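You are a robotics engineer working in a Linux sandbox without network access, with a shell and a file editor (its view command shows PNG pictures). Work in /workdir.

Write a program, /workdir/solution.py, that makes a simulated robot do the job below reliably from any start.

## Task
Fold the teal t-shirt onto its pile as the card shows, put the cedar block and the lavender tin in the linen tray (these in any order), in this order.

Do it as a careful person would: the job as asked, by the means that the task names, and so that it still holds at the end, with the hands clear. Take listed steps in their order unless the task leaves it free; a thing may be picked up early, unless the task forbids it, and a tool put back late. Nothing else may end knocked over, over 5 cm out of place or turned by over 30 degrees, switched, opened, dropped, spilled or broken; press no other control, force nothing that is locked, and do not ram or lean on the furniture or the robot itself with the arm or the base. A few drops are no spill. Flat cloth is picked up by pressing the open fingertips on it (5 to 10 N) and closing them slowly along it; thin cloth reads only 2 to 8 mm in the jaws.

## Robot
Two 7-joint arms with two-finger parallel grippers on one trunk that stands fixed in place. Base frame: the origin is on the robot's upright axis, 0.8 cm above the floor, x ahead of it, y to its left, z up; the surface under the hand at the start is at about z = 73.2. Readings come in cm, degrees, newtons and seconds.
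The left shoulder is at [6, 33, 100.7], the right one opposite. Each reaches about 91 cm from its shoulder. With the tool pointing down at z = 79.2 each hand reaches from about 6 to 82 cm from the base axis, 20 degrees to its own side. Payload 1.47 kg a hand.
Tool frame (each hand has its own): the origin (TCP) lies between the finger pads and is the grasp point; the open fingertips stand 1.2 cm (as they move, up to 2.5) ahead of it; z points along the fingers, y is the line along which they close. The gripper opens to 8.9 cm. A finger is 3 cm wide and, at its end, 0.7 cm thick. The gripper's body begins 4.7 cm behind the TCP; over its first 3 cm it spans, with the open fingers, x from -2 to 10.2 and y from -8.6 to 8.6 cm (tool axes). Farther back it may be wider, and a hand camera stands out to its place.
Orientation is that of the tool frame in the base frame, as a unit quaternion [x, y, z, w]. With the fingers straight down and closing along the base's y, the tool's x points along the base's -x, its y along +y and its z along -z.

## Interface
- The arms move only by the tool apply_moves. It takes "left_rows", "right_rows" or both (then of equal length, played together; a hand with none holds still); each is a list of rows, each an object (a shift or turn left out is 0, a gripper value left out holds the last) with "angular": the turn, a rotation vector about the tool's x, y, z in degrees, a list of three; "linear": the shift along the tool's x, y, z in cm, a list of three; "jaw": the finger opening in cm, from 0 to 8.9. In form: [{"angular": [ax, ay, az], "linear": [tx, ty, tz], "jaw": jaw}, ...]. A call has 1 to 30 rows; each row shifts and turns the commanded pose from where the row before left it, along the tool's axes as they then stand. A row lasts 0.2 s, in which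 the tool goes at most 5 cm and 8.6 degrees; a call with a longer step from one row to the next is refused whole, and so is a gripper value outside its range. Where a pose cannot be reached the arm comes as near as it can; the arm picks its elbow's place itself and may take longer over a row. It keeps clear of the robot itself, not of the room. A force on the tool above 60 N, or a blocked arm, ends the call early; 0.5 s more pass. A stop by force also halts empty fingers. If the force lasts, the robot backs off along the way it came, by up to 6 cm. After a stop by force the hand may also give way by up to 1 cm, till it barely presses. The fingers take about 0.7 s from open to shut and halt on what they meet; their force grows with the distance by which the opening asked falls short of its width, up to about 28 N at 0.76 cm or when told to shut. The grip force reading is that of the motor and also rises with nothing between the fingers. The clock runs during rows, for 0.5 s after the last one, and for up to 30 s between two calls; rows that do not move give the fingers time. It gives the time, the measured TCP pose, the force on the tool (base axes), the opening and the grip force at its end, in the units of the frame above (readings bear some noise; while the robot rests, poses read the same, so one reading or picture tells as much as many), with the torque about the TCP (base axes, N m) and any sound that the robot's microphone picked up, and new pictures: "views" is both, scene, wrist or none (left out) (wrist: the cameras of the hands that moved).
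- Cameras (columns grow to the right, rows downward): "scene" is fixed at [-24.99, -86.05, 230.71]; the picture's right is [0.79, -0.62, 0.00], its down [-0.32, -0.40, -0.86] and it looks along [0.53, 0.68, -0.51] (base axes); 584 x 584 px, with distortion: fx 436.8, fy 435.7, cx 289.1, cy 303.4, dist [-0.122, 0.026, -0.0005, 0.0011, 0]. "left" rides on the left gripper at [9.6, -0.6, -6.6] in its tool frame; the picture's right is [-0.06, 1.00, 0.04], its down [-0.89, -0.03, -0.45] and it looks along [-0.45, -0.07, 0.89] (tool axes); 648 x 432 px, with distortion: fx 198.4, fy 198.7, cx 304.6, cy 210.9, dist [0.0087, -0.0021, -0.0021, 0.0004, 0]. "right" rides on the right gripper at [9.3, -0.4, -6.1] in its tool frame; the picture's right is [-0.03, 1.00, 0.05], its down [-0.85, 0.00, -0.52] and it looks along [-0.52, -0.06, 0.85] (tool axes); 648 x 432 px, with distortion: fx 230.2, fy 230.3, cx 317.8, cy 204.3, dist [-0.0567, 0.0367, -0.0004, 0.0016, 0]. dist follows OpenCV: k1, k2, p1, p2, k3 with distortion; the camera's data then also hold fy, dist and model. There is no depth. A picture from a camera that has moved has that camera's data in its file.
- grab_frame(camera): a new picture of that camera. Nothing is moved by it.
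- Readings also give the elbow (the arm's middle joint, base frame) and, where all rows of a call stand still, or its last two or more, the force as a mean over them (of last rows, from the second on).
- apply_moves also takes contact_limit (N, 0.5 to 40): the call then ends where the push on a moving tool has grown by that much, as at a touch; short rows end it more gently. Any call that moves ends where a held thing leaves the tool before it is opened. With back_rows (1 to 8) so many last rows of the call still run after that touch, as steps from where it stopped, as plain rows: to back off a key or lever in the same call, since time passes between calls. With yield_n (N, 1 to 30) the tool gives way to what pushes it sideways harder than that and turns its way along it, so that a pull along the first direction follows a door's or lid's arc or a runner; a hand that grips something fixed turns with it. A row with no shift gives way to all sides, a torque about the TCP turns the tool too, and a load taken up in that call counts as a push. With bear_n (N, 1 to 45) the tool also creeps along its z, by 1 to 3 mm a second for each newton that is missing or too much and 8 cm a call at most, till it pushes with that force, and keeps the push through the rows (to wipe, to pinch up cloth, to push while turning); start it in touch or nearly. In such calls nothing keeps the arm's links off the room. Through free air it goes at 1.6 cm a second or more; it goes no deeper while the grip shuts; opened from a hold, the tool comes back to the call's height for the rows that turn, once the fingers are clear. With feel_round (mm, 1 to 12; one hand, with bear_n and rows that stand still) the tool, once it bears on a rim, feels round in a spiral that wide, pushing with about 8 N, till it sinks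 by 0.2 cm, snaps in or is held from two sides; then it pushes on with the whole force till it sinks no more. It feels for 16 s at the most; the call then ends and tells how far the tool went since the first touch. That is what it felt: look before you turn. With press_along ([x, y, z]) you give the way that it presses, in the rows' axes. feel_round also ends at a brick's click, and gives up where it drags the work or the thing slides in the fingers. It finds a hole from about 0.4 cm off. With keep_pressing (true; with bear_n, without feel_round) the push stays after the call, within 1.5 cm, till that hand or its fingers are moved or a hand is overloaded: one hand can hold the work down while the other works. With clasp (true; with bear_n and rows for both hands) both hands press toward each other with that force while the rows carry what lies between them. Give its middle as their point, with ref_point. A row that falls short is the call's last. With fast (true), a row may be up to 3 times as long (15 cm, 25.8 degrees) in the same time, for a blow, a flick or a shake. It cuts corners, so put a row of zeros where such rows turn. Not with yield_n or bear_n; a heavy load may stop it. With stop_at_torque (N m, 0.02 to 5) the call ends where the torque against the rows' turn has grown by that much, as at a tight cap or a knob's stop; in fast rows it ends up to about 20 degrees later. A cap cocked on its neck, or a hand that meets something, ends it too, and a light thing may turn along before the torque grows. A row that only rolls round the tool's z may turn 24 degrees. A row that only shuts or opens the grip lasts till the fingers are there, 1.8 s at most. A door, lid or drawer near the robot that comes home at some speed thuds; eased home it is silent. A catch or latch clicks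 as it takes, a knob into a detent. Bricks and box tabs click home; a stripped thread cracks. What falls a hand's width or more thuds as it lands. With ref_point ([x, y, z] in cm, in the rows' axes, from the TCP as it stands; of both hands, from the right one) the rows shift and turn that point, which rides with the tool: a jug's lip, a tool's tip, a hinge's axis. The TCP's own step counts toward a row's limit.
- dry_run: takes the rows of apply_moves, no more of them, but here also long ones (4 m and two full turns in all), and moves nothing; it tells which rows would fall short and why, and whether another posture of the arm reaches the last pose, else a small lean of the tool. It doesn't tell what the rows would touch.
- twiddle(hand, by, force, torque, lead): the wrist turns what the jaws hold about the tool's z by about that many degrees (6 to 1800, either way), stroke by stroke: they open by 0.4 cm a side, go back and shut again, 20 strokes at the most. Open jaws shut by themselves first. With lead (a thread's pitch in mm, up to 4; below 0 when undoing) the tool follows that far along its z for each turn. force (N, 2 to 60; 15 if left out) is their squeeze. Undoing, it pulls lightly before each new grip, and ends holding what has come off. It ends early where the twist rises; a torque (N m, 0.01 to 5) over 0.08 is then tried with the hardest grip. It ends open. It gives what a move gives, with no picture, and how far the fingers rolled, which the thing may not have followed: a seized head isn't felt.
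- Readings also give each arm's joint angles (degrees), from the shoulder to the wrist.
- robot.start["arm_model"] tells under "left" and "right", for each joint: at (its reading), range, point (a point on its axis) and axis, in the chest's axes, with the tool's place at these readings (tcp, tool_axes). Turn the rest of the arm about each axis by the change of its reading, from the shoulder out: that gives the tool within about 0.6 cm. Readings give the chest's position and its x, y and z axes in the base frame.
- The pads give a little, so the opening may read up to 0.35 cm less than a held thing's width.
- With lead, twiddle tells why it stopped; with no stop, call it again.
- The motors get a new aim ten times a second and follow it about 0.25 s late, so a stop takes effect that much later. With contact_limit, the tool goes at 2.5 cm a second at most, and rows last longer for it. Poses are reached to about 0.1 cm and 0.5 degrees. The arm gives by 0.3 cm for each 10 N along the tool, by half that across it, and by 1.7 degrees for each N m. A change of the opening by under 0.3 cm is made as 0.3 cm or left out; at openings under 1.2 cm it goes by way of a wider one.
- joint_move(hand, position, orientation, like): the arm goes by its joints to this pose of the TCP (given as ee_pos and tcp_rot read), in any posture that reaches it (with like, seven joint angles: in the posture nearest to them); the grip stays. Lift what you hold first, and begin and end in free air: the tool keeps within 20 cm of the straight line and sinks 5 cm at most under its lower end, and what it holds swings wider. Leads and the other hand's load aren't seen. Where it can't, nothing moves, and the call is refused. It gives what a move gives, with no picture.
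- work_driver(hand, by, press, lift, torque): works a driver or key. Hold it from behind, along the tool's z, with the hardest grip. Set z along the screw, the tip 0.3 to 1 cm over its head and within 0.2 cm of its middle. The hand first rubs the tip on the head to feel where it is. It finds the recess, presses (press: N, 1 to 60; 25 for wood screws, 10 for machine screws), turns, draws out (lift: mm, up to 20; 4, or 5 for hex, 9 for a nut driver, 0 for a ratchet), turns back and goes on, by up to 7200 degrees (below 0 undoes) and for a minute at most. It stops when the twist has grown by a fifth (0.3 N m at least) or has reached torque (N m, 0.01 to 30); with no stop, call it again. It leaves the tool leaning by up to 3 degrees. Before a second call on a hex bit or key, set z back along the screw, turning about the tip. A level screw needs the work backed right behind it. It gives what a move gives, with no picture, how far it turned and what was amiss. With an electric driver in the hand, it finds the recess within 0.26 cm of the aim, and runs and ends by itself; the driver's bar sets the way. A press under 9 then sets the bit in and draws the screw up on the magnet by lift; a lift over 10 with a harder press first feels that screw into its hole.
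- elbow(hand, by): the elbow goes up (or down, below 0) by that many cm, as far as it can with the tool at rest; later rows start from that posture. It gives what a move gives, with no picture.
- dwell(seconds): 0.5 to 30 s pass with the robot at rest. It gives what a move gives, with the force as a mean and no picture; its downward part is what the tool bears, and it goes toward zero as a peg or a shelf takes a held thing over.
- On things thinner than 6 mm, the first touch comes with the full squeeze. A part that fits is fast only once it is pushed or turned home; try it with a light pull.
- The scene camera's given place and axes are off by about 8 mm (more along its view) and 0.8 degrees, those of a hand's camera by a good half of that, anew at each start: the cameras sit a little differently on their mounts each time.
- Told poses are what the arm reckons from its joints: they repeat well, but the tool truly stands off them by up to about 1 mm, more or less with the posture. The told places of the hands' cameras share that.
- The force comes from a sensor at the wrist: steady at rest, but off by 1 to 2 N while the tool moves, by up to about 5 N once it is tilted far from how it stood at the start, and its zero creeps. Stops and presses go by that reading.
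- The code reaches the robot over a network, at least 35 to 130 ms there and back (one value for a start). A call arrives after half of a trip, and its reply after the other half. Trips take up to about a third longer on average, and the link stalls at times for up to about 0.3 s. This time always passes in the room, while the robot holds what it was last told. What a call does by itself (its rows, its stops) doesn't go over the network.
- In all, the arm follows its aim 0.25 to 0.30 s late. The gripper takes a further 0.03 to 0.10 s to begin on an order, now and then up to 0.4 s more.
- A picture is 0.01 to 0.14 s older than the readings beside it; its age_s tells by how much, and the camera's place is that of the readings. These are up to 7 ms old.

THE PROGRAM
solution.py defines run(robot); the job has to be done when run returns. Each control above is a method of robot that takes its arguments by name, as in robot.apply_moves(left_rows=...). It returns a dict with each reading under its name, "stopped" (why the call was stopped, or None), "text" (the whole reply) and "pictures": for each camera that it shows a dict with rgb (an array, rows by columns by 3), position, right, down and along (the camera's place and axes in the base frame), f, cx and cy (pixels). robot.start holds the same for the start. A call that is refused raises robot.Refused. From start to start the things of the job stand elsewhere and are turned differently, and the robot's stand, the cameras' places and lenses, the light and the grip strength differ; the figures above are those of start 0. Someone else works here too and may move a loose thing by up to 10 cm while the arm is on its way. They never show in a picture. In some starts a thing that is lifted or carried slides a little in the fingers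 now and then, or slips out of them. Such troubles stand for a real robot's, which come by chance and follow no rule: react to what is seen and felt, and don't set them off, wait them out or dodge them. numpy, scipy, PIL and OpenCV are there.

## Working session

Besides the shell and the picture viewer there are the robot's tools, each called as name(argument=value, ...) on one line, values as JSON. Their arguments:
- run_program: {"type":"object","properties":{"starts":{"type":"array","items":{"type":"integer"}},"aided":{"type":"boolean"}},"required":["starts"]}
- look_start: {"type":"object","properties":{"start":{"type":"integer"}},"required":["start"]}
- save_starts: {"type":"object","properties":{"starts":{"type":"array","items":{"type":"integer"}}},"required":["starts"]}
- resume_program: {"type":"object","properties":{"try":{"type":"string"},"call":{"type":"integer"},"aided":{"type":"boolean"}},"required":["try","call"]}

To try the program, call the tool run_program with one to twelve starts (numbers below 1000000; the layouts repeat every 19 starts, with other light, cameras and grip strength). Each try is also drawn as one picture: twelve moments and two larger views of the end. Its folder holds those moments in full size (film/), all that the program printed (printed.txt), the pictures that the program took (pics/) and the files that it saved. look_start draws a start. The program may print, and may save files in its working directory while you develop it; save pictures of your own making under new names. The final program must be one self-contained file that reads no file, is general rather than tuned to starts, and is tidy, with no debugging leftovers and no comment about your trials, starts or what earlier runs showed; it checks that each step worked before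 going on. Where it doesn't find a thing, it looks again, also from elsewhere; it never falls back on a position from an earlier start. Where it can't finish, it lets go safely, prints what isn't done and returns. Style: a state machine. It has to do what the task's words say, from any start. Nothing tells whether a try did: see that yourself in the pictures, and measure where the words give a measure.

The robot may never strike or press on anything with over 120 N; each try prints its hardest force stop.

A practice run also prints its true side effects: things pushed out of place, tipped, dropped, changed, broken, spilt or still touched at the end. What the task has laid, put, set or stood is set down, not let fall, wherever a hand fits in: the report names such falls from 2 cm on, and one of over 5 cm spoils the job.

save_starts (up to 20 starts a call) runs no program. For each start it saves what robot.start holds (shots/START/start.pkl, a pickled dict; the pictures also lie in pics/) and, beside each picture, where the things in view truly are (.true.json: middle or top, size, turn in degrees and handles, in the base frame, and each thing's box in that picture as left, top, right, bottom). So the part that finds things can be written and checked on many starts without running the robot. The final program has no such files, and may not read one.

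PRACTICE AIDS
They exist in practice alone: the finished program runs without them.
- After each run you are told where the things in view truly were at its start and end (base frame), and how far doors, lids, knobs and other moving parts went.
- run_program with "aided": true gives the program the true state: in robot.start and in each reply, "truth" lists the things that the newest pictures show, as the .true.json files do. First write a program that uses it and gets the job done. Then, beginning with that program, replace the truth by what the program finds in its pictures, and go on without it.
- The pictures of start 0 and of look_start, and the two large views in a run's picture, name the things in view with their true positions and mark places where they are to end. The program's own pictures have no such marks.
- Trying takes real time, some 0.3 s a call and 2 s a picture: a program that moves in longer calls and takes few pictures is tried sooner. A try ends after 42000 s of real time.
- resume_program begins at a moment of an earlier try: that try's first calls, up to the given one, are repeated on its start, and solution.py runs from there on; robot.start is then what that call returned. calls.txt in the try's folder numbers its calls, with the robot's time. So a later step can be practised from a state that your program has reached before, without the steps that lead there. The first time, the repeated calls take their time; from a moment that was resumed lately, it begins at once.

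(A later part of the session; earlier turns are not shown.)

```bash
cd /workdir && cat dev/final.sh dev/build.sh && cat src/z_dev.py && cat src/g_run.py
```

```text
cd /workdir/src; cat [a-y]_*.py | grep -v '#D$' > ../solution.py; python3 -m py_compile ../solution.py
cd /workdir/src; cat [a-z]_*.py > ../solution.py; python3 -m py_compile ../solution.py


VAR = {}
LIMIT = 330
STOPS = ('take_stock', 'fetch')
_Job, _run = Job, run
class Job(_Job):
    def truth(self):
        for t in self.robot.dry_run(left_rows=[{}]).get('truth', []):
            if 'teal' in t['name']:
                print('  TRUE top', round(t['top_z'] - self.z, 1))
                self.true = t
    def look_at_cloth(self):
        cloth = _Job.look_at_cloth(self); self.truth()
        return cloth
    def snap(self):
        keep('snap', ([self.view(h) for h in HANDS], self.work, self.z, [self.arms.tip(h) for h in HANDS]))
    def report(self, view):
        keep('final', ([view], self.work, self.pile.top + 1.2, None))
        cloth = self.cloth
        rim = self.pile.frame.local(cloth.rim); ob = cloth.oblong(self.pile.frame.yaw)
        print('on pile', rim.min(axis=0), rim.max(axis=0), ob.size, round(ob.filled, 2), 'yaw', round(wrap(ob.frame.yaw - self.pile.frame.yaw))); self.true = None; self.truth()
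        if self.true: print('  corners', self.pile.frame.local(np.array(self.true['corners'])).round(1).tolist(), 'neck', self.pile.frame.local(self.true['neck']))

SOURCES = {43: ('026', 13, [68.2, -27]), 56: ('027', 17, [69.2, -42.2]), 40: ('026', 24, [62.1, -42.4])}
def resumed(robot):
    import __main__
    for k, v in list(globals().items()):
        if isinstance(v, type): setattr(__main__, k, v)
    r, k, pile = SOURCES[START]; d = f'/workdir/runs/{r}_start{START}/'
    j = Job(robot); shots = pickle.load(open(d + 'k001_survey.pkl', 'rb'))[0]
    j.errors = mount_errors(shots); j.casts = {hand: colour_cast(picture) for hand, picture in shots[-2:]}
    _, j.work, z, _ = pickle.load(open(d + f'k{k:03d}_cloth.pkl', 'rb')); j.z = z - 1.05; j.folds = 3
    j.table = Patch(j.work, (-5, 48), (-70, 70), 5); j.pile = Pile(Frame(pile, 0), None, j.z + PILE_HEIGHT)
    j.cloth = j.look_at_cloth(); j.oblong = j.cloth.oblong(j.work.yaw)
    def probe():
        T = robot.grab_frame(camera='scene')['truth']; f = lambda p: np.append(j.pile.frame.local(p), p[2] - j.pile.top)
        print('  PROBE tip', f(j.arms.tip('right')), *[f(t['centre']) for t in T if t['name'].startswith('folded')], *[(f(t['own_corners'][0]), f(t['own_corners'][1]), f(t['neck'])) for t in T if 'teal' in t['name']])
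    def carry(hands, *legs):
        _Job.carry(j, hands, *legs[:4])
        for leg in legs[4:]:
            g = leg.goals['right']; t, a = j.arms.tip('right'), j.arms.axes('right')
            for s in .5, 1:
                _Job.carry(j, hands, Leg({'right': Goal(t + (g.tip - t) * s, blend(a, g.axes, s))}, step=2.5)); probe()
    if PROBE: j.carry = carry
    j.stack(); probe(); j.check_stack()

PROBE = False
def run(robot):
    import traceback
    globals().update(VAR); print('VAR', VAR)
    try:
        resumed(robot) if robot.start['time_s'] > 1 else _run(robot)
    except Exception as e:
        print('CRASH', traceback.format_exc(-3))
    print(' ' * 2500)


def run(robot):
    """Steps through the states; after a hitch it lets go and returns to the state that looks again."""
    job = Job(robot)
    stowing = job.take_stock, job.pick, job.pass_on, job.stow
    fallbacks = {job.survey: job.survey, job.find_room: job.find_room, job.smooth: job.check_stack,
                 **dict.fromkeys(stowing, job.take_stock)}
    state, visits = job.survey, Counter()
    while state and visits[state] < (MOST_VISITS if state in fallbacks else MOST_SHIRT_VISITS):
        visits[state] += 1
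        print('STATE', state.__name__, 't', job.arms.reply['time_s'])  #D
        if state.__name__ in STOPS or state == job.untangle and job.arms.reply['time_s'] > LIMIT or state == job.inspect and job.arms.reply['time_s'] > LIMIT + 150: break  #D
        try:
            state = state()
        except Hitch as hitch:
            print(f"Hitch in {state.__name__}: {hitch}")
            state = fallbacks.get(state, job.inspect)
            with suppress(Hitch):
                job.recover()
    with suppress(Hitch):
        job.recover()
    if state and state not in stowing:
        print("Not done: the t-shirt is not folded onto its pile.")
    for name in FINDERS:
        if name not in job.stowed:
            print(f"Not done: the {name} is not in the tray.")
```

```bash
cd /workdir && cat src/a_base.py src/b_eyes.py
```

```text
"""Folds the teal t-shirt onto its pile, then puts the cedar block and the lavender tin in the tray.

Lengths are in cm, angles in degrees and places in the base frame. Poses of a hand are those of its
fingertips. The job is a state machine (class Job): each state looks, acts and names the next state.
"""
from collections import Counter, namedtuple
from contextlib import suppress
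import os, pickle, time, re  #D

import cv2
import numpy as np
from scipy import ndimage
from scipy.optimize import least_squares
from scipy.spatial.transform import Rotation

HANDS = ("left", "right")
SIDE = {"left": 1, "right": -1}
OTHER = {"left": "right", "right": "left"}
UP = np.array([0.0, 0.0, 1.0])
WIDE = 8.9                  # the jaws' widest opening
FINGER_HALF_WIDTH = 1.45
FINGER_LENGTH = 2.5         # from the TCP to the tips of nearly shut fingers
CAMERA_MOUNT = np.array([9.5, 0.0, -6.4])
CAMERA_DOWN_TILT = 29       # the tilt at which a hand's camera looks straight down
EASY_STRETCH = 61.0
FULL_STRETCH = 64.0
ELBOW_UP = [20, -10, 0, 120, 0, 45, 0]
ROUGH_TABLE_Z = 73.7
T0 = time.time()  #D
START = int(os.getcwd().split('start')[-1].split('_')[0]) if 'start' in os.getcwd() else -1  #D
np.set_printoptions(precision=1, suppress=True, linewidth=200)  #D
KEPT = [0]  #D
def keep(name, thing):  #D
    KEPT[0] += 1; print('  keep', KEPT[0], name)  #D
    import __main__  #D
    for k, v in list(globals().items()):  #D
        if isinstance(v, type) and v.__module__ == '<run_path>': v.__module__ = '__main__'; setattr(__main__, k, v)  #D
    if START >= 0: pickle.dump(thing, open(f'k{KEPT[0]:03d}_{name}.pkl', 'wb'))  #D


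class Hitch(Exception):
    """A step did not go as planned."""


# ---------------------------------------------------------------- geometry

def turn(axis, degrees):
    return Rotation.from_euler(axis, degrees, degrees=True).as_matrix()


def heading(degrees):
    return np.array([np.cos(np.radians(degrees)), np.sin(np.radians(degrees))])


def bearing(vector):
    return float(np.degrees(np.arctan2(vector[1], vector[0])))


def wrap(degrees, period=360.0):
    return (degrees + period / 2) % period - period / 2


def length(vector):
    return float(np.linalg.norm(vector))


def unit(vector):
    return np.asarray(vector, float) / max(length(vector), 1e-9)


def at(xy, z):
    return np.array([xy[0], xy[1], z], float)


def blend(axes, other, share):
    """The orientation that lies this share of the way from one to the other."""
    return axes @ Rotation.from_rotvec(Rotation.from_matrix(axes.T @ other).as_rotvec() * share).as_matrix()


class Frame:
    """A level frame with coordinates (ahead, left)."""

    def __init__(self, origin, yaw):
        self.origin = np.array(origin[:2], float)
        self.yaw = float(yaw)
        self.axes = np.array([heading(yaw), heading(yaw + 90)])
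        self.ahead, self.left = self.axes

    def world(self, local):
        return self.origin + np.asarray(local, float) @ self.axes

    def local(self, world):
        return (np.asarray(world, float)[..., :2] - self.origin) @ self.axes.T


# ---------------------------------------------------------------- the arms

Goal = namedtuple("Goal", "tip axes jaw", defaults=(None, None, None))


def aim(yaw, tilt):
    """Tool axes with the fingers tilted from straight down toward yaw, and the camera on that side."""
    return turn("z", yaw) @ turn("y", -tilt) @ np.diag([1.0, -1.0, -1.0])


def tip_offset(axes):
    """From the TCP to the lowest edge of the fingertips."""
    return axes @ [-FINGER_HALF_WIDTH * np.clip(axes[2, 0] / 0.4, -1, 1), 0, FINGER_LENGTH]


def shoulder(hand):
    return np.array([6.0, 33.0 * SIDE[hand], 100.7])


def outward(hand, place):
    """The bearing of a place from a hand's shoulder."""
    return bearing(np.asarray(place)[:2] - shoulder(hand)[:2])


def stretch(hand, tip, axes):
    """How far the upper arm and the forearm have to span for this pose."""
    wrist = tip - tip_offset(axes) - 24.7 * axes[:, 2] - shoulder(hand)
    along = wrist @ axes[:, 2]
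    return float(np.hypot(along, np.sqrt(max(wrist @ wrist - along ** 2, 0)) - 7.6))


def reaching(hand, tip, yaw, least=0, most=65):
    """The axes of this yaw with the least tilt at which the hand reaches the place with ease."""
    choices = [aim(yaw, tilt) for tilt in np.arange(least, most + 1, 2.5)]
    spans = np.array([stretch(hand, tip, axes) for axes in choices])
    return choices[int(np.argmax(spans <= max(EASY_STRETCH, spans.min() + 0.5)))]


def leaning(axes, toward, degrees):
    """These axes with the fingers swung toward a bearing."""
    return Rotation.from_rotvec(at(heading(toward - 90), 0) * degrees, degrees=True).as_matrix() @ axes


def within_reach(hand, goal, limit=FULL_STRETCH):
    """The goal with the fingers swung outward, and then drawn in, as far as the arm's length demands."""
    tip, axes = goal.tip, goal.axes
    while stretch(hand, tip, axes) > limit:
        swung = leaning(axes, outward(hand, tip), 2)
        if swung[2, 2] < -0.4 and stretch(hand, tip, swung) < stretch(hand, tip, axes) - 0.1:
            axes = swung
        else:
            tip = tip - at(0.3 * heading(outward(hand, tip)), 0)
    return Goal(tip, axes, goal.jaw)


def camera_at(place, yaw=0, tilt=CAMERA_DOWN_TILT):
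    """The goal that brings a hand's camera to this place, with the fingers out of the way."""
    axes = aim(yaw, tilt)
    return Goal(np.asarray(place, float) - axes @ CAMERA_MOUNT + tip_offset(axes), axes, WIDE)


class Leg:
    """A straight move of one or both hands to their goals; with ramp the jaws move evenly along it."""

    def __init__(self, goals, rows=1, step=4.8, ramp=False):
        self.goals, self.rows, self.step, self.ramp = goals, rows, step, ramp


class Arms:
    """Moves the hands through legs and keeps the newest readings."""

    def __init__(self, robot):
        self.robot = robot
        self.reply = robot.start
        self.jaw = dict.fromkeys(HANDS, WIDE)
        self.sunk = dict.fromkeys(HANDS, 0.0)   # how far a pressing hand's aim lies under its place

    def axes(self, hand):
        return Rotation.from_quat(self.reply[hand + "_tcp_rot"]).as_matrix()

    def tip(self, hand):
        return np.array(self.reply[hand + "_ee_pos"], float) + tip_offset(self.axes(hand))

    def gap(self, hand):
        return float(self.reply[hand + "_finger_gap"])

    def joints(self, hand):
        return np.array(self.reply[hand + "_joint angles"], float)

    def force(self, hand):
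        return np.array(self.reply[hand + "_force"], float)

    def _tracks(self, legs, coarse=False):
        """For each hand that the legs name, its poses row by row, from where it is aimed now."""
        tracks = {hand: [Goal(self.tip(hand) - self.sunk[hand] * UP, self.axes(hand), self.jaw[hand])]
                  for hand in HANDS if any(hand in leg.goals for leg in legs)}
        for leg in legs:
            count, ends = leg.rows, {}
            for hand, track in tracks.items():
                now = track[-1]
                end = Goal(*(old if new is None else new for old, new in zip(now, leg.goals.get(hand, Goal()))))
                end = within_reach(hand, end)
                angle = Rotation.from_matrix(now.axes.T @ end.axes).magnitude()
                count = max(count, int(np.ceil(max((length(end.tip - now.tip) + 6 * angle) / leg.step,
                                                   np.degrees(angle) / 8.4))))
                ends[hand] = now, end
            count = 1 if coarse else count
            for hand, (now, end) in ends.items():
                for share in np.arange(1, count + 1) / count:
                    jaw = now.jaw + (end.jaw - now.jaw) * share if leg.ramp else end.jaw
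                    tracks[hand].append(Goal(now.tip + (end.tip - now.tip) * share,
                                             blend(now.axes, end.axes, share), jaw))
        return tracks

    @staticmethod
    def _rows(track):
        rows = []
        for now, then in zip(track, track[1:]):
            shift = (then.tip - tip_offset(then.axes)) - (now.tip - tip_offset(now.axes))
            row = {"linear": (now.axes.T @ shift).tolist(),
                   "angular": Rotation.from_matrix(now.axes.T @ then.axes).as_rotvec(degrees=True).tolist()}
            if then.jaw != now.jaw:
                row["jaw"] = float(np.clip(then.jaw, 0, WIDE))
            rows.append(row)
        return rows

    def move(self, *legs, **options):
        """Plays the legs. Tells whether a touch that was asked for ended them; any other stop is a hitch."""
        tracks = self._tracks(legs)
        count = len(next(iter(tracks.values()))) - 1
        t = self.reply['time_s']  #D
        for first in range(0, count, 30):
            parts = {hand: track[first:first + 31] for hand, track in tracks.items()}
            try:
                self.reply = self.robot.apply_moves(
                    **{hand + "_rows": self._rows(part) for hand, part in parts.items()}, **options)
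            except self.robot.Refused as refusal:
                raise Hitch(f"a move was refused: {refusal}") from refusal
            self.show(count, t)  #D
            for hand, part in parts.items():
                self.jaw[hand] = part[-1].jaw
                self.sunk[hand] = 0.4 if "bear_n" in options else 0.0
            if self.reply["stopped"] and "contact_limit" in options:
                return True
            if self.reply["stopped"]:
                raise Hitch(self.reply["stopped"])
            if "out of reach" in self.reply["text"] and any(
                    length(self.tip(hand) - part[-1].tip) > 1.5 for hand, part in parts.items()):
                raise Hitch("a pose was out of reach")
        return False

    def can_move(self, *legs):
        """Whether the arms reach every pose of these legs without meeting each other."""
        rows = {hand + "_rows": self._rows(track) for hand, track in self._tracks(legs, coarse=True).items()}
        try:
            text = self.robot.dry_run(**rows)["text"]
            if 'fall short' in text: print('  dry n', re.sub(r'hand would fall short: row [0-9, ]*|\(1 is at the shoulder\)', '', text).replace('\n', ' ')[:250])  #D
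            return "fall short" not in text
        except self.robot.Refused:
            return False

    def show(self, count, t):  #D
        import inspect; L = self.reply; f = inspect.currentframe().f_back.f_back  #D
        print(f"  {f.f_code.co_name} n{count} dt{L['time_s']-t:.1f} t{L['time_s']:.0f} r{time.time()-T0:.0f}", *[f"| {h[0]} {self.tip(h)} F{length(self.force(h)):.0f} {self.gap(h)} q{self.joints(h).astype(int)}" for h in HANDS], 'STOP ' + L['stopped'][:70] if L['stopped'] else '')  #D
        for l in L['text'].split('\n'):  #D
            if not l.startswith(('time_s', 'left_', 'right_', 'chest', 'head pan', 'stopped', 'left joints', 'right joints', 'pictures')): print('     !', l[:220])  #D
    def swing(self, hand, goal, like=ELBOW_UP):
        """Brings an arm to a goal by its joints, in the posture that leaves it the most room."""
        try:
            self.reply = self.robot.joint_move(
                hand=hand, position=(goal.tip - tip_offset(goal.axes)).tolist(),
                orientation=Rotation.from_matrix(goal.axes).as_quat().tolist(), like=like)
        except self.robot.Refused as refusal:
            raise Hitch(f"a move by the joints was refused: {refusal}") from refusal
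        self.sunk[hand] = 0.0
        self.show(0, 0)  #D


# ---------------------------------------------------------------- pictures

class Patch:
    """A rectangle of a frame, seen from above as an image whose top is ahead."""

    def __init__(self, frame, ahead, left, scale):
        self.frame, self.scale = frame, scale
        self.corner = np.array([ahead[1], left[1]], float)
        self.shape = (int((ahead[1] - ahead[0]) * scale), int((left[1] - left[0]) * scale))
        self.places = self.world(np.stack(np.meshgrid(np.arange(self.shape[1]), np.arange(self.shape[0])), -1))

    @classmethod
    def around(cls, place, radius, scale, yaw=0):
        return cls(Frame(place, yaw), (-radius, radius), (-radius, radius), scale)

    def world(self, pixels):
        return self.frame.world(self.corner - np.asarray(pixels, float)[..., ::-1] / self.scale)

    def pixels(self, world):
        return ((self.corner - self.frame.local(world)) * self.scale)[..., ::-1]

    def sample(self, image, world):
        pixels = self.pixels(world)
        values = ndimage.map_coordinates(np.asarray(image, np.float32), pixels.reshape(-1, 2).T[::-1], order=1)
        return values.reshape(pixels.shape[:-1])

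    def blobs(self, mask, least):
        """The connected parts of a mask of at least this area, largest first."""
        count, labels, stats, _ = cv2.connectedComponentsWithStats(mask.astype(np.uint8))
        order = sorted(range(1, count), key=lambda index: -stats[index, cv2.CC_STAT_AREA])
        return [labels == index for index in order if stats[index, cv2.CC_STAT_AREA] >= least * self.scale ** 2]

    def outline(self, mask):
        contours, _ = cv2.findContours(mask.astype(np.uint8), cv2.RETR_EXTERNAL, cv2.CHAIN_APPROX_NONE)
        return self.world(max(contours, key=cv2.contourArea)[:, 0])

    def depth(self, mask):
        """How far inside the mask each pixel lies; below zero outside it."""
        inside, outside = (cv2.distanceTransform(part.astype(np.uint8), cv2.DIST_L2, 5) for part in (mask, ~mask))
        return np.where(mask, inside - 0.5, 0.5 - outside) / self.scale


class View:
    """A picture with its camera's place, set right by the error (shift, turn) of that camera's mount."""

    def __init__(self, picture, error=np.zeros(6), white=np.ones(3)):
        told = np.array([picture["right"], picture["down"], picture["along"]], float).T
        self.position = np.array(picture["position"], float) + told @ error[:3]
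        self.axes = told @ Rotation.from_rotvec(error[3:], degrees=True).as_matrix()
        self.focal = np.array([picture["f"], picture.get("fy", picture["f"])], float)
        self.centre = np.array([picture["cx"], picture["cy"]], float)
        self.distortion = np.array(picture.get("dist", np.zeros(5)), float)
        self.rgb, self.white = np.asarray(picture["rgb"], np.uint8), white

    def project(self, points):
        local = (points - self.position) @ self.axes
        x, y = (local[..., axis] / np.maximum(local[..., 2], 1e-3) for axis in (0, 1))
        k1, k2, p1, p2, k3 = self.distortion
        r2 = x * x + y * y
        gain = 1 + r2 * (k1 + r2 * (k2 + r2 * k3))
        pixels = np.stack([x * gain + 2 * p1 * x * y + p2 * (r2 + 2 * x * x),
                           y * gain + p1 * (r2 + 2 * y * y) + 2 * p2 * x * y], -1) * self.focal + self.centre
        pixels[(r2 > 9) | (1 + r2 * (3 * k1 + r2 * (5 * k2 + 7 * r2 * k3)) < 0.1)] = -1e4
        return pixels

    def rays(self, pixels):
        """The directions of these pixels in the camera's own axes."""
        lens = np.array([[self.focal[0], 0, self.centre[0]], [0, self.focal[1], self.centre[1]], [0, 0, 1]])
        flat = cv2.undistortPointsIter(np.array(pixels, float).reshape(-1, 1, 2), lens, self.distortion,
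                                       None, None, (3, 40, 1e-6)).reshape(-1, 2)
        rays = np.column_stack([flat, np.ones(len(flat))])
        return rays / np.linalg.norm(rays, axis=1, keepdims=True)

    def top(self, patch, z):
        """The patch at this height in true colours; black where the picture does not show it."""
        pixels = self.project(np.dstack([patch.places, np.full(patch.shape, z)])).astype(np.float32)
        image = cv2.remap(self.rgb, pixels, None, cv2.INTER_CUBIC, borderMode=cv2.BORDER_REPLICATE)
        seen = np.all((pixels >= 0) & (pixels <= np.array(self.rgb.shape[1::-1]) - 1), axis=-1)
        levels = np.arange(256.0)[:, None, None]
        balance = levels / self.white ** (1 - (levels / 255) ** 10)      # what is overexposed stays so
        return cv2.LUT(image, balance.astype(np.float32)) * seen[..., None]


def colour_cast(picture):
    """A camera's colour cast, from the grey floor in the lower half of a picture."""
    rgb = cv2.blur(np.asarray(picture["rgb"], np.uint8), (7, 7))
    floor = rgb[len(rgb) // 2:].reshape(-1, 3).astype(float)
    floor = floor[(floor.min(axis=1) > 50) & (floor.max(axis=1) < 245)]
    return np.median(floor / floor.mean(axis=1, keepdims=True), axis=0) if len(floor) else np.ones(3)


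def mount_errors(shots):
    """The errors of the cameras' mounts at which the rays to the same spots in several pictures meet."""
    sift = cv2.SIFT_create(1500, contrastThreshold=0.015, enable_precise_upscale=True)
    features = []
    for _, picture in shots:
        view = View(picture)
        spots, marks = sift.detectAndCompute(cv2.cvtColor(view.rgb, cv2.COLOR_RGB2GRAY), None)
        features.append((view.rays([spot.pt for spot in spots]), marks))
    pairs = np.array([(i, j, *features[i][0][best.queryIdx], *features[j][0][best.trainIdx])
                      for i in range(len(shots)) for j in range(i)
                      for best, second in cv2.BFMatcher().knnMatch(features[i][1], features[j][1], 2)
                      if best.distance < 0.8 * second.distance])
    first, second = pairs[:, :2].astype(int).T

    def meeting(errors):
        """By how many pixels the rays of each pair miss each other, and how far off and how high they meet."""
        views = [View(picture, errors.reshape(2, 6)[HANDS.index(hand)]) for hand, picture in shots]
        axes, origins = np.array([view.axes for view in views]), np.array([view.position for view in views])
        one = np.einsum("nij,nj->ni", axes[first], pairs[:, 2:5])
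        two = np.einsum("nij,nj->ni", axes[second], pairs[:, 5:8])
        base, normal = origins[second] - origins[first], np.cross(one, two)
        miss = (base * normal).sum(1) / np.sqrt((np.cross(base, one) ** 2 + np.cross(base, two) ** 2).sum(1))
        distance = (np.cross(base, two) * normal).sum(1) / ((normal ** 2).sum(1) + 1e-9)
        return 230 * miss, distance, origins[first, 2] + one[:, 2] * distance

    errors = np.zeros(12)
    for limit, scale in ((12, 2), (1.5, 0.3)):
        miss, distance, height = meeting(errors)
        sound = (np.abs(miss) < limit) & (distance > 15) & (height > -15)
        weight = np.where(height[sound] > ROUGH_TABLE_Z - 10, 1.0, 0.3)
        errors = least_squares(lambda trial: np.concatenate([meeting(trial)[0][sound] * weight, 0.8 * trial]),
                               errors, loss="soft_l1", f_scale=scale, max_nfev=15).x
    return dict(zip(HANDS, errors.reshape(2, 6)))


# ---------------------------------------------------------------- finding things

def coloured(image, hue, spread, saturation):
    hsv = cv2.cvtColor(cv2.GaussianBlur(image, (0, 0), 1.0), cv2.COLOR_RGB2HSV)
    return (np.abs(wrap(hsv[..., 0] - hue)) < spread) & (hsv[..., 1] > saturation) & (hsv[..., 2] > 25)


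def is_teal(image):
    return coloured(image, 178, 37, 0.22)


def is_wood(image):
    return coloured(image, 45, 45, 0.13) & (image[..., 0] > 90)


def is_pink(image):
    return coloured(image, 345, 35, 0.09)


def box_of(points):
    """The frame (long side ahead) and the size of the least rectangle round these points."""
    centre, size, yaw = cv2.minAreaRect(np.asarray(points, np.float32))
    return Frame(centre, yaw if size[0] >= size[1] else yaw + 90), np.sort(size)[::-1]


def strongest_step(patch, image, origin, yaw, offsets, half_length, enough=np.inf):
    """Among lines across this heading, the offset and size of the image's greatest rise, or its first great enough."""
    grid = np.stack(np.meshgrid(offsets, np.linspace(-half_length, half_length, 40), indexing="ij"), -1)
    frame = Frame(origin, yaw)
    rise = patch.sample(image, frame.world(grid + [0.25, 0])) - patch.sample(image, frame.world(grid - [0.25, 0]))
    steps = np.sort(rise, axis=1)[:, 6:-6].mean(axis=1)
    if steps.max() > enough:
        steps = steps[offsets < offsets[np.argmax(steps > enough)] + 0.7]
    return float(offsets[np.argmax(steps)]), float(steps.max())


def find_table_edge(views, z):
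    """A frame on the table's near edge that heads across the table."""
    patch = Patch(Frame((0, 0), 0), (25, 75), (-40, 40), 4)
    tops = [view.top(patch, z) for view in views]
    warmth = cv2.GaussianBlur(sum((top[..., 0] - top[..., 2]) / (top[..., 0] + 30) for top in tops), (0, 0), 1.5)
    yaw, (offset, _) = max(((yaw, strongest_step(patch, warmth, (0, 0), yaw, np.arange(35, 65, 0.25), 28))
                            for yaw in np.arange(-20, 20.1, 0.5)), key=lambda found: found[1][1])
    return Frame(offset * heading(yaw), yaw)


Pile = namedtuple("Pile", "frame size top")       # the frame heads toward the collar
Tray = namedtuple("Tray", "frame width")          # the frame is at the far wall and heads out of the tray
Thing = namedtuple("Thing", "frame size")         # the frame heads along the long side


def find_pile(view, patch, top, yaw):
    """The pile whose top is at this height; its collar is at the end that shows seams."""
    image = view.top(patch, top - 0.7)
    blobs = patch.blobs(ndimage.binary_opening(ndimage.binary_fill_holes(is_pink(image)), iterations=2), 150)
    blobs = [blob for blob in blobs if box_of(patch.outline(blob))[1][0] < 24]
    if not blobs:
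        return None
    mask = ndimage.binary_fill_holes(blobs[0])
    points = patch.places[mask][::7]
    middle = points.mean(axis=0)
    frame = max((Frame(middle, yaw + off) for off in np.arange(-30, 30.1, 0.5)),
                key=lambda trial: patch.sample(mask, trial.world(trial.local(points) * [1, -1])).sum())
    outline = frame.local(patch.outline(mask))
    frame = Frame(frame.world((outline.min(axis=0) + outline.max(axis=0)) / 2), frame.yaw)
    grey = cv2.GaussianBlur(image.mean(axis=2), (0, 0), 1.5)
    end = np.stack(np.meshgrid(np.arange(1.5, 6.5, 0.2), np.arange(-2.5, 2.6, 0.5)), -1)
    seams = [np.abs(np.diff(patch.sample(grey, frame.world(way * end)).mean(axis=0), 2)).sum() for way in (1, -1)]
    return Pile(Frame(frame.origin, frame.yaw + 180 * (seams[1] > 1.5 * seams[0])), np.ptp(outline, axis=0), top)


def find_tray(view, z, pile):
    """The tray round the pile, by the step from its shaded inner walls to its bright rim."""
    ahead = wrap(pile.frame.yaw, 180)
    floor = pile.frame.origin + 9 * heading(ahead)
    patch = Patch.around(floor, 22, 8)
    brightness = np.log(view.top(patch, z + 2.2)[..., 1] + 20)

    def walls(yaw, ways):
        return np.array([strongest_step(patch, brightness, floor, yaw + way, np.arange(8, 17, 0.1), 8, 0.08)
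                         for way in ways]).T

    yaw = max(ahead + np.arange(-10, 10.1, 0.5), key=lambda trial: walls(trial, (90, -90))[1].sum())
    (far, left, right), steps = walls(yaw, (0, 90, -90))
    if steps.min() < 0.04:
        return None
    return Tray(Frame(Frame(floor, yaw).world([far, (left - right) / 2]), yaw), left + right)


def find_tin(view, patch, z, allowed):
    """The tin is a small compact patch of lavender, or of white where the light glares on its lid."""
    top = view.top(patch, z + 1.4)
    red, green, blue = cv2.split(cv2.GaussianBlur(top, (0, 0), 1.0))
    lavender = coloured(top, 275, 35, 0.15)
    for mask in lavender | (blue > 0.96 * green) & (red > 0.93 * green) & (red > 130), lavender:
        for blob in patch.blobs(ndimage.binary_opening(ndimage.binary_fill_holes(mask & allowed), iterations=2), 8):
            centre, radius = cv2.minEnclosingCircle(patch.outline(blob).astype(np.float32))
            ring = centre + (radius + 1) * np.array([heading(angle) for angle in range(0, 360, 10)])
            compact = blob.sum() > 1.7 * (radius * patch.scale) ** 2
            if 1.8 < radius < 4.2 and compact and patch.sample(blue < 0.93 * red, ring).mean() > 0.65:
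                return Thing(Frame(centre, 0), np.full(2, 2 * radius))
    return None


def find_block(view, patch, z, allowed):
    """The block is the sharp-edged oblong that is redder than the wood round it."""
    top = view.top(patch, z + 1.4)
    smooth = cv2.GaussianBlur(top, (0, 0), 0.12 * patch.scale) + 10
    redness = np.log(smooth[..., 0] / smooth[..., 1]) - 0.3 * np.log(smooth[..., 1])
    warm = coloured(top, 25, 45, 0.1) & allowed
    if not warm.any():
        return None
    found, best = None, 0.03
    for level in np.median(redness[warm]) + np.arange(0.03, 0.5, 0.025):
        mask = ndimage.binary_opening((redness > level) & warm, iterations=max(1, int(0.3 * patch.scale)))
        for blob in patch.blobs(mask, 8):
            frame, size = box_of(patch.outline(blob))
            filled = ndimage.binary_fill_holes(blob).sum() / patch.scale ** 2 / np.prod(size + 1 / patch.scale)
            if 4.5 < size[0] < 8.5 and 1.6 < size[1] < 5.2 and filled > 0.75:
                depth = patch.depth(blob)
                inner, outer = (depth > 0) & (depth < 0.5), (depth < 0) & (depth > -0.5)
                score = (np.median(redness[inner]) - np.percentile(redness[outer], 70)) * filled ** 3
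                if score > best and warm[outer].mean() > 0.6:
                    found, best = Thing(frame, size), score
    return found
```

```bash
cd /workdir && cat src/c_shirt.py
```

```text
# ---------------------------------------------------------------- the shirt

# The shirt's outline as (from the hem toward the collar, from its middle line).
HALF_OUTLINE = np.array([(0, 13.3), (20.5, 13.3), (19, 17), (26, 21.2), (27, 20.5), (32.1, 10.8), (34.1, 6),
                         (35.3, 4.6), (34.4, 1.8)])
NECK = np.array([31.0, 0])
COLLAR_PEAK = HALF_OUTLINE[-2]
OUTLINE = np.vstack([HALF_OUTLINE, HALF_OUTLINE[::-1] * [1, -1]])
PATTERN = Patch(Frame((0, 0), 0), (-12, 48), (-34, 34), 4)
PATTERN_MASK = cv2.fillPoly(np.zeros(PATTERN.shape, np.uint8), [PATTERN.pixels(OUTLINE).round().astype(int)], 1) > 0
PATTERN_DEPTH = PATTERN.depth(PATTERN_MASK) - 0.125
PATTERN_RIM = PATTERN.outline(PATTERN_MASK)[::4]
PATTERN_MIDDLE = PATTERN.places[PATTERN_MASK].mean(axis=0)
SHIRT_AREA = cv2.contourArea(OUTLINE.astype(np.float32))

Oblong = namedtuple("Oblong", "frame size filled")


class Cloth:
    """The teal cloth as seen from above: what some view shows as teal and none as bare table."""

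    def __init__(self, views, patch, z):
        tops = [view.top(patch, z) for view in views]
        mask = np.any([is_teal(top) for top in tops], axis=0) & ~np.any([is_wood(top) for top in tops], axis=0)
        blobs = patch.blobs(mask, 25)
        if not blobs:
            raise Hitch("the shirt is not in view")
        self.views, self.patch, self.z = views, patch, z
        self.mask = ndimage.binary_fill_holes(blobs[0])
        self.points = patch.places[self.mask]
        self.middle = self.points.mean(axis=0)
        self.area = len(self.points) / patch.scale ** 2
        self.rim = patch.outline(self.mask)
        self._depth = patch.depth(self.mask)

    def depth(self, places):
        return self.patch.sample(self._depth + 20, places) - 20

    def corner(self, near, out, radius=3.5):
        """Of the cloth near a place, the point that lies farthest in this direction."""
        distance = np.linalg.norm(self.points - near, axis=1)
        close = self.points[distance < max(radius, distance.min() + 2)]
        return close[close @ out > (close @ out).max() - 0.25].mean(axis=0)

    def way_out(self, place, radius=5):
        """The direction in which the cloth points at this place of its rim."""
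        points = self.points[::7]
        return unit(place - points[np.linalg.norm(points - place, axis=1) < radius].mean(axis=0))

    def pointedness(self, places):
        """How good a tip the rim makes at each of these places: sharp, but with enough cloth to pinch."""
        ring = 3 * np.array([heading(angle) for angle in range(0, 360, 10)])
        flesh = np.array([self.depth(place - 2.7 * self.way_out(place)) for place in places])
        return (self.depth(places[:, None] + ring) < 0).mean(axis=1) - 0.5 * (flesh < 0.6)

    def edge(self, inside, out):
        """Where the cloth ends on the way from a place inside it in this direction."""
        line = inside + np.arange(0, 45, 0.05)[:, None] * out
        return line[np.argmax(self.depth(line) < 0)]

    def between_sides(self, frame, ahead):
        """The middle between the cloth's left and right edges, so far ahead in this frame."""
        return np.mean([self.edge(frame.world([ahead, 0]), side * frame.left) for side in (1, -1)], axis=0)

    def sticking_out(self, frame):
        """How far the cloth sticks out, at most, beyond the main run of one of its four sides in this frame."""
        sides = [Frame(frame.origin, frame.yaw + way) for way in (0, 90, 180, 270)]
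        runs = [[self.edge(side.world([0, left]), side.ahead) for left in np.arange(-6, 6.1, 0.5)] for side in sides]
        return max(side.local(self.rim)[:, 0].max() - np.percentile(side.local(run)[:, 0], 60)
                   for side, run in zip(sides, runs))

    def oblong(self, yaw):
        """The rectangle that the cloth fills best, heading within 45 degrees of this yaw."""
        points = self.points[::5]
        frame = min((Frame(self.middle, trial) for trial in yaw + np.arange(-45, 45, 0.5)),
                    key=lambda trial: np.prod(np.mean(trial.local(points) ** 4, axis=0)))
        rim = frame.local(self.rim)
        size = np.ptp(rim, axis=0)
        return Oblong(Frame(frame.world(rim.min(axis=0) + size / 2), frame.yaw), size, self.area / np.prod(size))


def pattern_depth(points):
    return PATTERN.sample(PATTERN_DEPTH + 15, points) - 15


class Lie:
    """How the shirt lies: its frame, the line (bearing, offset) beyond which it is folded over, and its size."""

    def __init__(self, x, y, yaw, fold, offset, percent=96):
        self.frame = Frame((x, y), yaw)
        self.normal, self.offset, self.scale = heading(fold), offset, percent / 100
        self.open_side = 1 if self.normal[1] < 0 else -1

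    def beyond(self, points):
        return (np.asarray(points) - PATTERN_MIDDLE) @ self.normal - self.offset

    def opposite(self, points):
        return points - 2 * self.beyond(points)[..., None] * self.normal

    def place(self, points):
        """Where these points of the pattern lie on the table."""
        return self.frame.world(self.scale * (points - 2 * np.maximum(self.beyond(points), 0)[..., None] * self.normal))

    def depth(self, places):
        points = self.frame.local(places) / self.scale
        return np.minimum(-self.beyond(points), np.maximum(pattern_depth(points), pattern_depth(self.opposite(points))))

    def by_larger_part(self):
        """The same lie, told so that the smaller part is the one that is folded over."""
        if self.offset >= 0:
            return self
        hem, collar = self.frame.world(self.scale * self.opposite(np.array([(0.0, 0), (1, 0)])))
        return Lie(*hem, bearing(collar - hem), 180 - bearing(self.normal), -self.offset, 100 * self.scale)

    def is_bare(self, point):
        """Whether the fold leaves this point of the pattern clear of the other part."""
        return abs(self.beyond(point)) > 1.5 and pattern_depth(self.opposite(point)) < -1.5

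    def neck(self, cloth):
        """The frame in the middle of the collar's edge, from the collar's peak on the open side."""
        ahead, out = self.frame.ahead, self.open_side * self.frame.left
        peak = cloth.corner(self.place(COLLAR_PEAK * [1, self.open_side]), unit(ahead + 0.2 * out), 2.5)
        return Frame(peak - 0.9 * ahead - COLLAR_PEAK[1] * out, self.frame.yaw)

    def gaps(self, cloth):
        """How far the cloth's rim is from this outline, and how far the pattern sticks out of the cloth."""
        return np.concatenate([self.depth(cloth.rim[::5]), np.minimum(cloth.depth(self.place(PATTERN_RIM)), 0)])


def fit_lie(cloth, folded):
    """The flat, or the once folded, lie that fits the cloth best, and the mean gap between their outlines."""
    folds = [(angle, offset) for angle in range(0, 360, 15) for offset in (1, 4, 8, 12)] if folded else [(0, 99)]
    yaws = np.arange(0, 360, 12)
    rims = np.array([Frame(cloth.middle, yaw).local(cloth.rim[::12]) for yaw in yaws])
    grid = PATTERN.places[::6, ::6]
    guesses = []
    for fold in folds:
        lie = Lie(0, 0, 0, *fold)
        covered = grid[lie.depth(grid) > 0]
        middle = covered.mean(axis=0)
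        misfits = np.abs(lie.depth(rims + middle)).mean(axis=1) + abs(len(covered) * 2.25 - cloth.area) / 200
        guesses += [(misfits[i], (*(cloth.middle - Frame((0, 0), yaws[i]).world(middle)), yaws[i], *fold, 96))
                    for i in np.argsort(misfits)[:2]]

    def gaps(values):
        return Lie(*values).gaps(cloth)

    def slopes(values):
        return np.column_stack([(gaps(values + step) - gaps(values - step)) / 0.4 for step in 0.2 * np.eye(6)])

    bounds = [-np.inf] * 5 + [90], [np.inf] * 5 + [106]
    fits = [least_squares(gaps, values, slopes, bounds, loss="cauchy", f_scale=0.8, x_scale=[1, 1, 3, 3, 1, 1],
                          max_nfev=15) for _, values in sorted(guesses)[:8]]
    best = min(fits, key=lambda fit: fit.cost)
    return Lie(*best.x).by_larger_part(), float(np.abs(best.fun).mean())


def front_neckline(cloth, neck, angles, leeway):
    """How dark the deep neckline of the shirt's front shows at these angles round the neck, and how far off centre."""
    spokes = np.array([heading(180 - angle) for angle in angles])
    centres = np.stack(np.meshgrid(*(np.arange(-way, way, 0.12) for way in leeway)), -1).reshape(-1, 1, 2)
    patch = Patch.around(neck.origin, 12, 10)
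    darkness = np.zeros(len(centres))
    for view in cloth.views:
        shade = cv2.GaussianBlur(np.log(view.top(patch, cloth.z).mean(axis=2) + 10), (0, 0), 1.0)
        rings = np.array([patch.sample(shade, neck.world(centres + radius * spokes))
                          for radius in np.arange(4.4, 6.1, 0.27)])
        seam = (np.minimum(rings[:-4], rings[4:]) - rings[2:-2]).max(axis=0)
        darkness = np.maximum(darkness, np.percentile(seam, 25, axis=1))
    return darkness.max(), centres[np.argmax(darkness), 0, 1]
```

```bash
cd /workdir && cat src/d_job.py
```

```text
# ---------------------------------------------------------------- the job

Grip = namedtuple("Grip", "place axes out")     # out: the way to the cloth's edge, where the moving finger starts

# Spreading
HEM_CORNER = np.array([0.0, 13.3]), unit([-1, 1])       # a point of the outline and the way out there
CUFF = np.array([26.3, 21.0]), unit([0.2, 1])
HEM_HOLD = np.array([1.3, 11.5])
CUFF_HOLD = np.array([25.7, 19.2])
SIDE_LENGTH = 24.3          # from the hold on the cuff to that on the hem
SKEW = 20                   # how far the closing line may be off the way to the edge
PINCH_TILT = 15
POSTURES = (35, 20), (52, 20), (60, 35)                 # tilts and skews that keep the two hands apart
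CENTRE = 24.0               # from the table's edge to the spread shirt's middle line
NECK_TO_CREASE = 7.15
FRONT_DARKNESS = 0.03       # a neckline that shows darker than this is the front's

# Folding
FOLDED_SIZE = np.array([18.0, 15.1])
CREASE_ALONG = np.array([2.0, 30.0])                    # two places on a side's crease, from the hem
STRIP_WIDTHS = np.array([13.8, 15.8])                   # between the two creases there
FLAP_WIDTH = 5.6            # a narrower flap does not stay folded
TIP_BITE, HEM_BITE, CREASE_BITE = 2.7, 1.8, 3.6         # how far inside the cloth's edge the fingers meet
HEM_AHEAD, HEM_ASIDE, STRIP_ASKEW = 3.8, 5, 17          # how the strip has to lie for both hands to reach its hem
TURN_JAWS, TURN_SKEW, TURN_TILT = (5.0, 8.0), 30, 20
HEM_INSET = 2.2
HEM_PULL = 12               # brings the collar within reach
HEM_OVER = 1.9              # makes up for the cloth that is gathered in the fingers

# Stacking
PILE_HEIGHT = 4.4
HANG = 14.7                 # how far the folded shirt hangs from the fingers
CREASE_LEAN = 20
LAYING = (18.5, 19, 0), (17.5, 15.7, 10), (6.2, 11.5, 25), (1.6, 5, 45), (0, 1.8, 45)   # ahead, height, lean
PATS = [(ahead, left) for ahead in (-6, -2, 2) for left in (1.8, -1.8)]
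PAT_JAW, PAT_FORCE = 6.4, 5
LEEWAY = 1.3                # of the folded shirt's size and edges

# Stowing
FINDERS = {"lavender tin": find_tin, "cedar block": find_block}
TRAY_FLOOR = 0.4
STOW_TILT = 32              # keeps the hand clear of both the pile and the card
CARRY_HEIGHT = 4.2          # of the fingertips, so that what they hold just clears the tray's rim

MOST_VISITS, MOST_SHIRT_VISITS = 12, 70                 # to one state, before the job is given up


def grip_axes(hand, tip, closing, least, skew=0):
    """Axes within reach at which the fingers close as nearly along this bearing as the skew demands."""
    easy = outward(hand, tip) - 10 * SIDE[hand]
    off = wrap(closing + 90 - easy, 180)
    off -= np.clip(off, -skew, skew)
    for share in np.linspace(1, 0, 11):
        axes = reaching(hand, tip, easy + off * share, least)
        if stretch(hand, tip, axes) < FULL_STRETCH - 1.5:
            break
    return axes


def finger_toward(axes, way):
    """The level direction of the finger that lies this way; zero if neither does."""
    share = axes[:2, 1] @ unit(way)
    return axes[:2, 1] * np.sign(share) * (abs(share) > 0.4)


def mirrored(point, line):
    along = unit(line[1] - line[0])
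    return 2 * (line[0] + along * ((point - line[0]) @ along)) - point


def first(choices, complaint):
    for choice in choices:
        if choice is not None:
            return choice
    raise Hitch(complaint)


class Job:
    """What is known of the table, the means to look and to handle cloth, and the states."""

    def __init__(self, robot):
        self.robot, self.arms = robot, Arms(robot)
        self.errors = dict.fromkeys(HANDS, np.zeros(6))
        self.casts = dict.fromkeys(HANDS, np.ones(3))
        self.z = ROUGH_TABLE_Z
        self.work = Frame((48, 0), 0)                       # on the table's near edge, amid the free room
        self.table = self.pile = self.tray = None
        self.cloth = self.lie = self.oblong = None          # the shirt as last seen
        self.laid = None                                    # the lie that the last spread aimed at
        self.trims = dict.fromkeys((1, -1), np.zeros(2))    # of a spread's cuff and hem, by the collar's side
        self.folds = self.spreads = self.misses = 0
        self.smoothed = False
        self.things, self.stowed = {}, {}
        self.wanted = self.carrier = None

    # ------------------------------------------------------------ looking

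    def spot(self, ahead, left, height):
        """A place over the free part of the table, measured from the middle of its near edge."""
        return at(self.work.world([ahead, left]), self.z + height)

    def view(self, hand):
        return View(self.robot.grab_frame(camera=hand)["pictures"][hand], self.errors[hand], self.casts[hand])

    def look(self, goals, hands=None):
        self.arms.move(Leg(goals), Leg({}))
        return [self.view(hand) for hand in hands or goals]

    def parked(self, hand):
        return camera_at([52, self.work.origin[1] / 2 + 40 * SIDE[hand], self.z + 36])

    def unwind(self, hand):
        """Brings an arm back to its roomy posture if its joints have wound up."""
        if np.abs(self.arms.joints(hand)[[0, 2, 4]]).max() > 55:
            self.arms.swing(hand, self.parked(hand))

    def lift_hands(self):
        goals = {hand: Goal(at(self.arms.tip(hand)[:2] + [0, 4 * SIDE[hand]], self.z + 15))
                 for hand in HANDS if self.arms.tip(hand)[2] < self.z + 14}
        if goals:
            self.arms.move(Leg(goals))
        for hand in HANDS:
            self.unwind(hand)

    def look_down(self, place, height):
        """A view from above this place, by the nearer hand."""
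        hand = "left" if place[1] > 0 else "right"
        self.lift_hands()
        view, = self.look({hand: camera_at(at(place, self.z + height), self.work.yaw),
                           OTHER[hand]: self.parked(OTHER[hand])}, [hand])
        keep('down', ([view], self.work, self.z, self.arms.reply.get('truth')))  #D
        return view

    def seek(self, name, finder, near, farther=()):
        """Looks from above this place, then from round about it and from farther places, till the finder succeeds."""
        places = [near + shift for shift in np.array([(0, 0), (-7, 5), (5, -7)])] + list(farther)
        return first((finder(self.look_down(place, 32)) for place in places), f"the {name} was not found")

    def seek_thing(self, name):
        def finder(view):
            on_table = (self.work.local(self.table.places)[..., 0] > 0.5) & ~self.in_tray(self.table.places, -2.5)
            return FINDERS[name](view, self.table, self.z, on_table)

        near = self.things[name].frame.origin - [8, 0] if name in self.things else self.work.world([5, 25])
        self.things[name] = self.seek(name, finder, near, self.work.world([(12, 48), (28, 25), (12, 0), (28, -10)]))

    def in_tray(self, places, margin=0.0):
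        ahead, left = np.moveaxis(self.tray.frame.local(places), -1, 0)
        return (ahead < margin) & (np.abs(left) < self.tray.width / 2 + margin)

    def room(self):
        """How far the table is free to the right and to the left of the work's middle."""
        return (self.work.local(self.tray.frame.world([-15, self.tray.width / 2 + 1]))[1],
                min(self.work.local(thing.frame.origin)[1] for thing in self.things.values()) - 3)

    def look_at_pile(self):
        def finder(view):
            pile = find_pile(view, Patch.around(self.pile.frame.origin, 22, 8), self.pile.top, self.work.yaw)
            tray = pile and find_tray(view, self.z, pile)
            return tray and (pile, tray)

        pile, self.tray = self.seek("pile in its tray", finder, self.pile.frame.origin + 3 * self.work.ahead)
        yaw = pile.frame.yaw + np.clip(wrap(self.tray.frame.yaw - pile.frame.yaw, 180), -3, 3)
        self.pile = pile._replace(frame=Frame(pile.frame.origin, yaw))

    def look_at_cloth(self):
        """The shirt as both hands' cameras see it from above, or else from farther out."""
        self.lift_hands()
        for ahead, aside in (11, 14), (8, 34):
            views = self.look({hand: camera_at(self.spot(ahead, aside * side, 43), self.work.yaw, 38)
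                               for hand, side in SIDE.items()})
            keep('cloth', (views, self.work, self.z + .35 * self.folds, self.arms.reply.get('truth')))  #D
            with suppress(Hitch):
                return Cloth(views, self.table, self.z + 0.3 + 0.35 * self.folds)
        raise Hitch("the shirt was not found")

    def touch(self, hand, place, z):
        """The height of the surface at this place, which is at about z."""
        axes = reaching(hand, at(place, z), outward(hand, place) / 2)
        self.arms.move(Leg({hand: Goal(at(place, z + 12), axes, 2.0)}), Leg({hand: Goal(at(place, z + 2.5))}))
        if not self.arms.move(Leg({hand: Goal(at(place, z - 3))}, step=0.25), contact_limit=3):
            raise Hitch("no surface was felt")
        self.arms.move(Leg({hand: Goal()}, rows=5), bear_n=2, press_along=(axes.T @ -UP).tolist())
        height = self.arms.tip(hand)[2]
        self.arms.move(Leg({hand: Goal(at(place, z + 12))}))
        return height

    # ------------------------------------------------------------ handling cloth

    def approach(self, grips, opening=4.0):
        """The legs that bring the open fingers down on the cloth."""
        starts = {hand: at(grip.place + finger_toward(grip.axes, grip.out) * (opening - 0.4) / 2,
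                           self.z + 0.7 + abs(grip.axes[2, 1]) * (opening / 2 + 0.7)) for hand, grip in grips.items()}
        return [Leg({hand: Goal(starts[hand] + 6 * UP, grips[hand].axes, opening) for hand in grips}),
                Leg({hand: Goal(starts[hand]) for hand in grips}, rows=3)]

    def pinch(self, grips, opening=4.0):
        """Tells whether each hand holds cloth after a pinch on the table."""
        self.arms.move(*self.approach(grips, opening))
        self.squeeze(grips, opening)
        return self.holding(grips)

    def squeeze(self, grips, opening):
        """Presses the open fingertips on the cloth and shuts them along it."""
        down = unit(sum(grip.axes.T @ -UP for grip in grips.values()))
        shut = {hand: Goal(at(grip.place, self.arms.tip(hand)[2] - abs(grip.axes[2, 1]) * (opening - 1) / 2) + 0.01,
                           None, 0.0) for hand, grip in grips.items()}
        self.arms.move(Leg({}, rows=3), Leg(shut, rows=5, ramp=True), bear_n=6, press_along=down.tolist())

    def take(self, grips, opening):
        """Pinches the cloth, with a wider bite after each miss."""
        self.misses = 0 if self.pinch(grips, opening + 0.5 * self.misses) else self.misses % 3 + 1
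        if self.misses:
            raise Hitch("a pinch took no cloth")

    def holding(self, hands):
        return all(0.06 < self.arms.gap(hand) < 2.5 for hand in hands)

    def carry(self, hands, *legs, **options):
        self.arms.move(*legs, **options)
        if not self.holding(hands):
            raise Hitch("the cloth is not in the fingers")

    def let_go(self, ways, sweep=2.0):
        """Opens the fingers toward the cloth's edge, strokes the pinched bit out that way and lifts."""
        opened, swept, lifted = {}, {}, {}
        for hand, way in ways.items():
            tip = self.arms.tip(hand) + at(1.3 * finger_toward(self.arms.axes(hand), way), 0)
            opened[hand] = Goal(tip + 0.05 * UP, None, 3.0)
            swept[hand] = Goal(tip + at(sweep * way, 0.3))
            lifted[hand] = Goal(tip + at(1.25 * sweep * way, 6))
        self.arms.move(Leg(opened, rows=3, ramp=True), Leg(swept, rows=2), Leg(lifted))

    def carried(self, hand, tip, least=30):
        return Goal(tip, reaching(hand, tip, outward(hand, tip) - 10 * SIDE[hand], least, 80))

    def trail(self, hand, way):
        """Lets the hanging shirt down in the free room, moving left (1) or right (-1), and lets go of it."""
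        self.arms.move(Leg({hand: self.carried(hand, self.spot(20, -14 * way, 42))}),
                       Leg({hand: self.carried(hand, self.spot(20, 12 * way, 1.5))}))
        self.let_go({hand: np.zeros(2)})

    def both(self, ahead, left, height, span):
        """Goals for the two hands that hold the cloth between them."""
        return {hand: self.carried(hand, self.spot(ahead, left + side * span / 2, height), min(12 + 1.5 * ahead, 30))
                for hand, side in SIDE.items()}

    def over_edge(self, cuff_hand):
        """For the cuff's and the hem's hand, the places (ahead, height) that draw the hanging shirt up over
        the table's edge and fold the held side in; and how far ahead its middle line then lies."""
        collar = SIDE[cuff_hand]
        cuff_trim, hem_trim = self.trims[collar]
        far = Goal(self.spot(CENTRE + 14, 9.5 * collar, 13), aim(self.work.yaw - 70 * collar, 20))
        reach = self.work.local(within_reach(cuff_hand, far, FULL_STRETCH - 1.5).tip)[0]
        rise = min(2 * (CENTRE + 14 - reach), 4.3)
        centre, height = reach - 14 + rise / 2, 12.7 + rise - cuff_trim
        cuff_end, hem_end = centre - 2.5 + cuff_trim / 2, centre + 4 + hem_trim
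        cuff = [(-8, 40.5), (-8, 39.5), (-6, 17), (12, 9), (reach, height),
                (cuff_end + 9, 9), (cuff_end + 2.3, 6), (cuff_end, 1)]
        hem = [(-8, 35), (-8, 34), (-6, 10), (7, 5), (centre + 10.3, 4.5),
               (hem_end + 3.5, 4), (hem_end + 1.2, 2.7), (hem_end, 1)]
        return cuff, hem, centre

    def tip_grip(self, hand, cloth, tip, least=0):
        out = cloth.way_out(tip)
        place = tip - TIP_BITE * out
        return Grip(place, grip_axes(hand, at(place, self.z), bearing(out), least), out)

    def arc(self, grips, ends, rest, count):
        """The legs that carry pinched cloth over to the end grips, at this height over the table."""
        legs = []
        for angle in np.linspace(0, np.pi, count + 1)[1:]:
            share, goals = (1 - np.cos(angle)) / 2, {}
            for hand, grip in grips.items():
                way = ends[hand].place - grip.place
                height = 0.5 + (rest - 0.5) * share + 0.425 * length(way) * np.sin(angle)
                goals[hand] = Goal(at(grip.place + way * share, self.z + height),
                                   blend(grip.axes, ends[hand].axes, share), 0.0)
            legs.append(Leg(goals))
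        return legs
```

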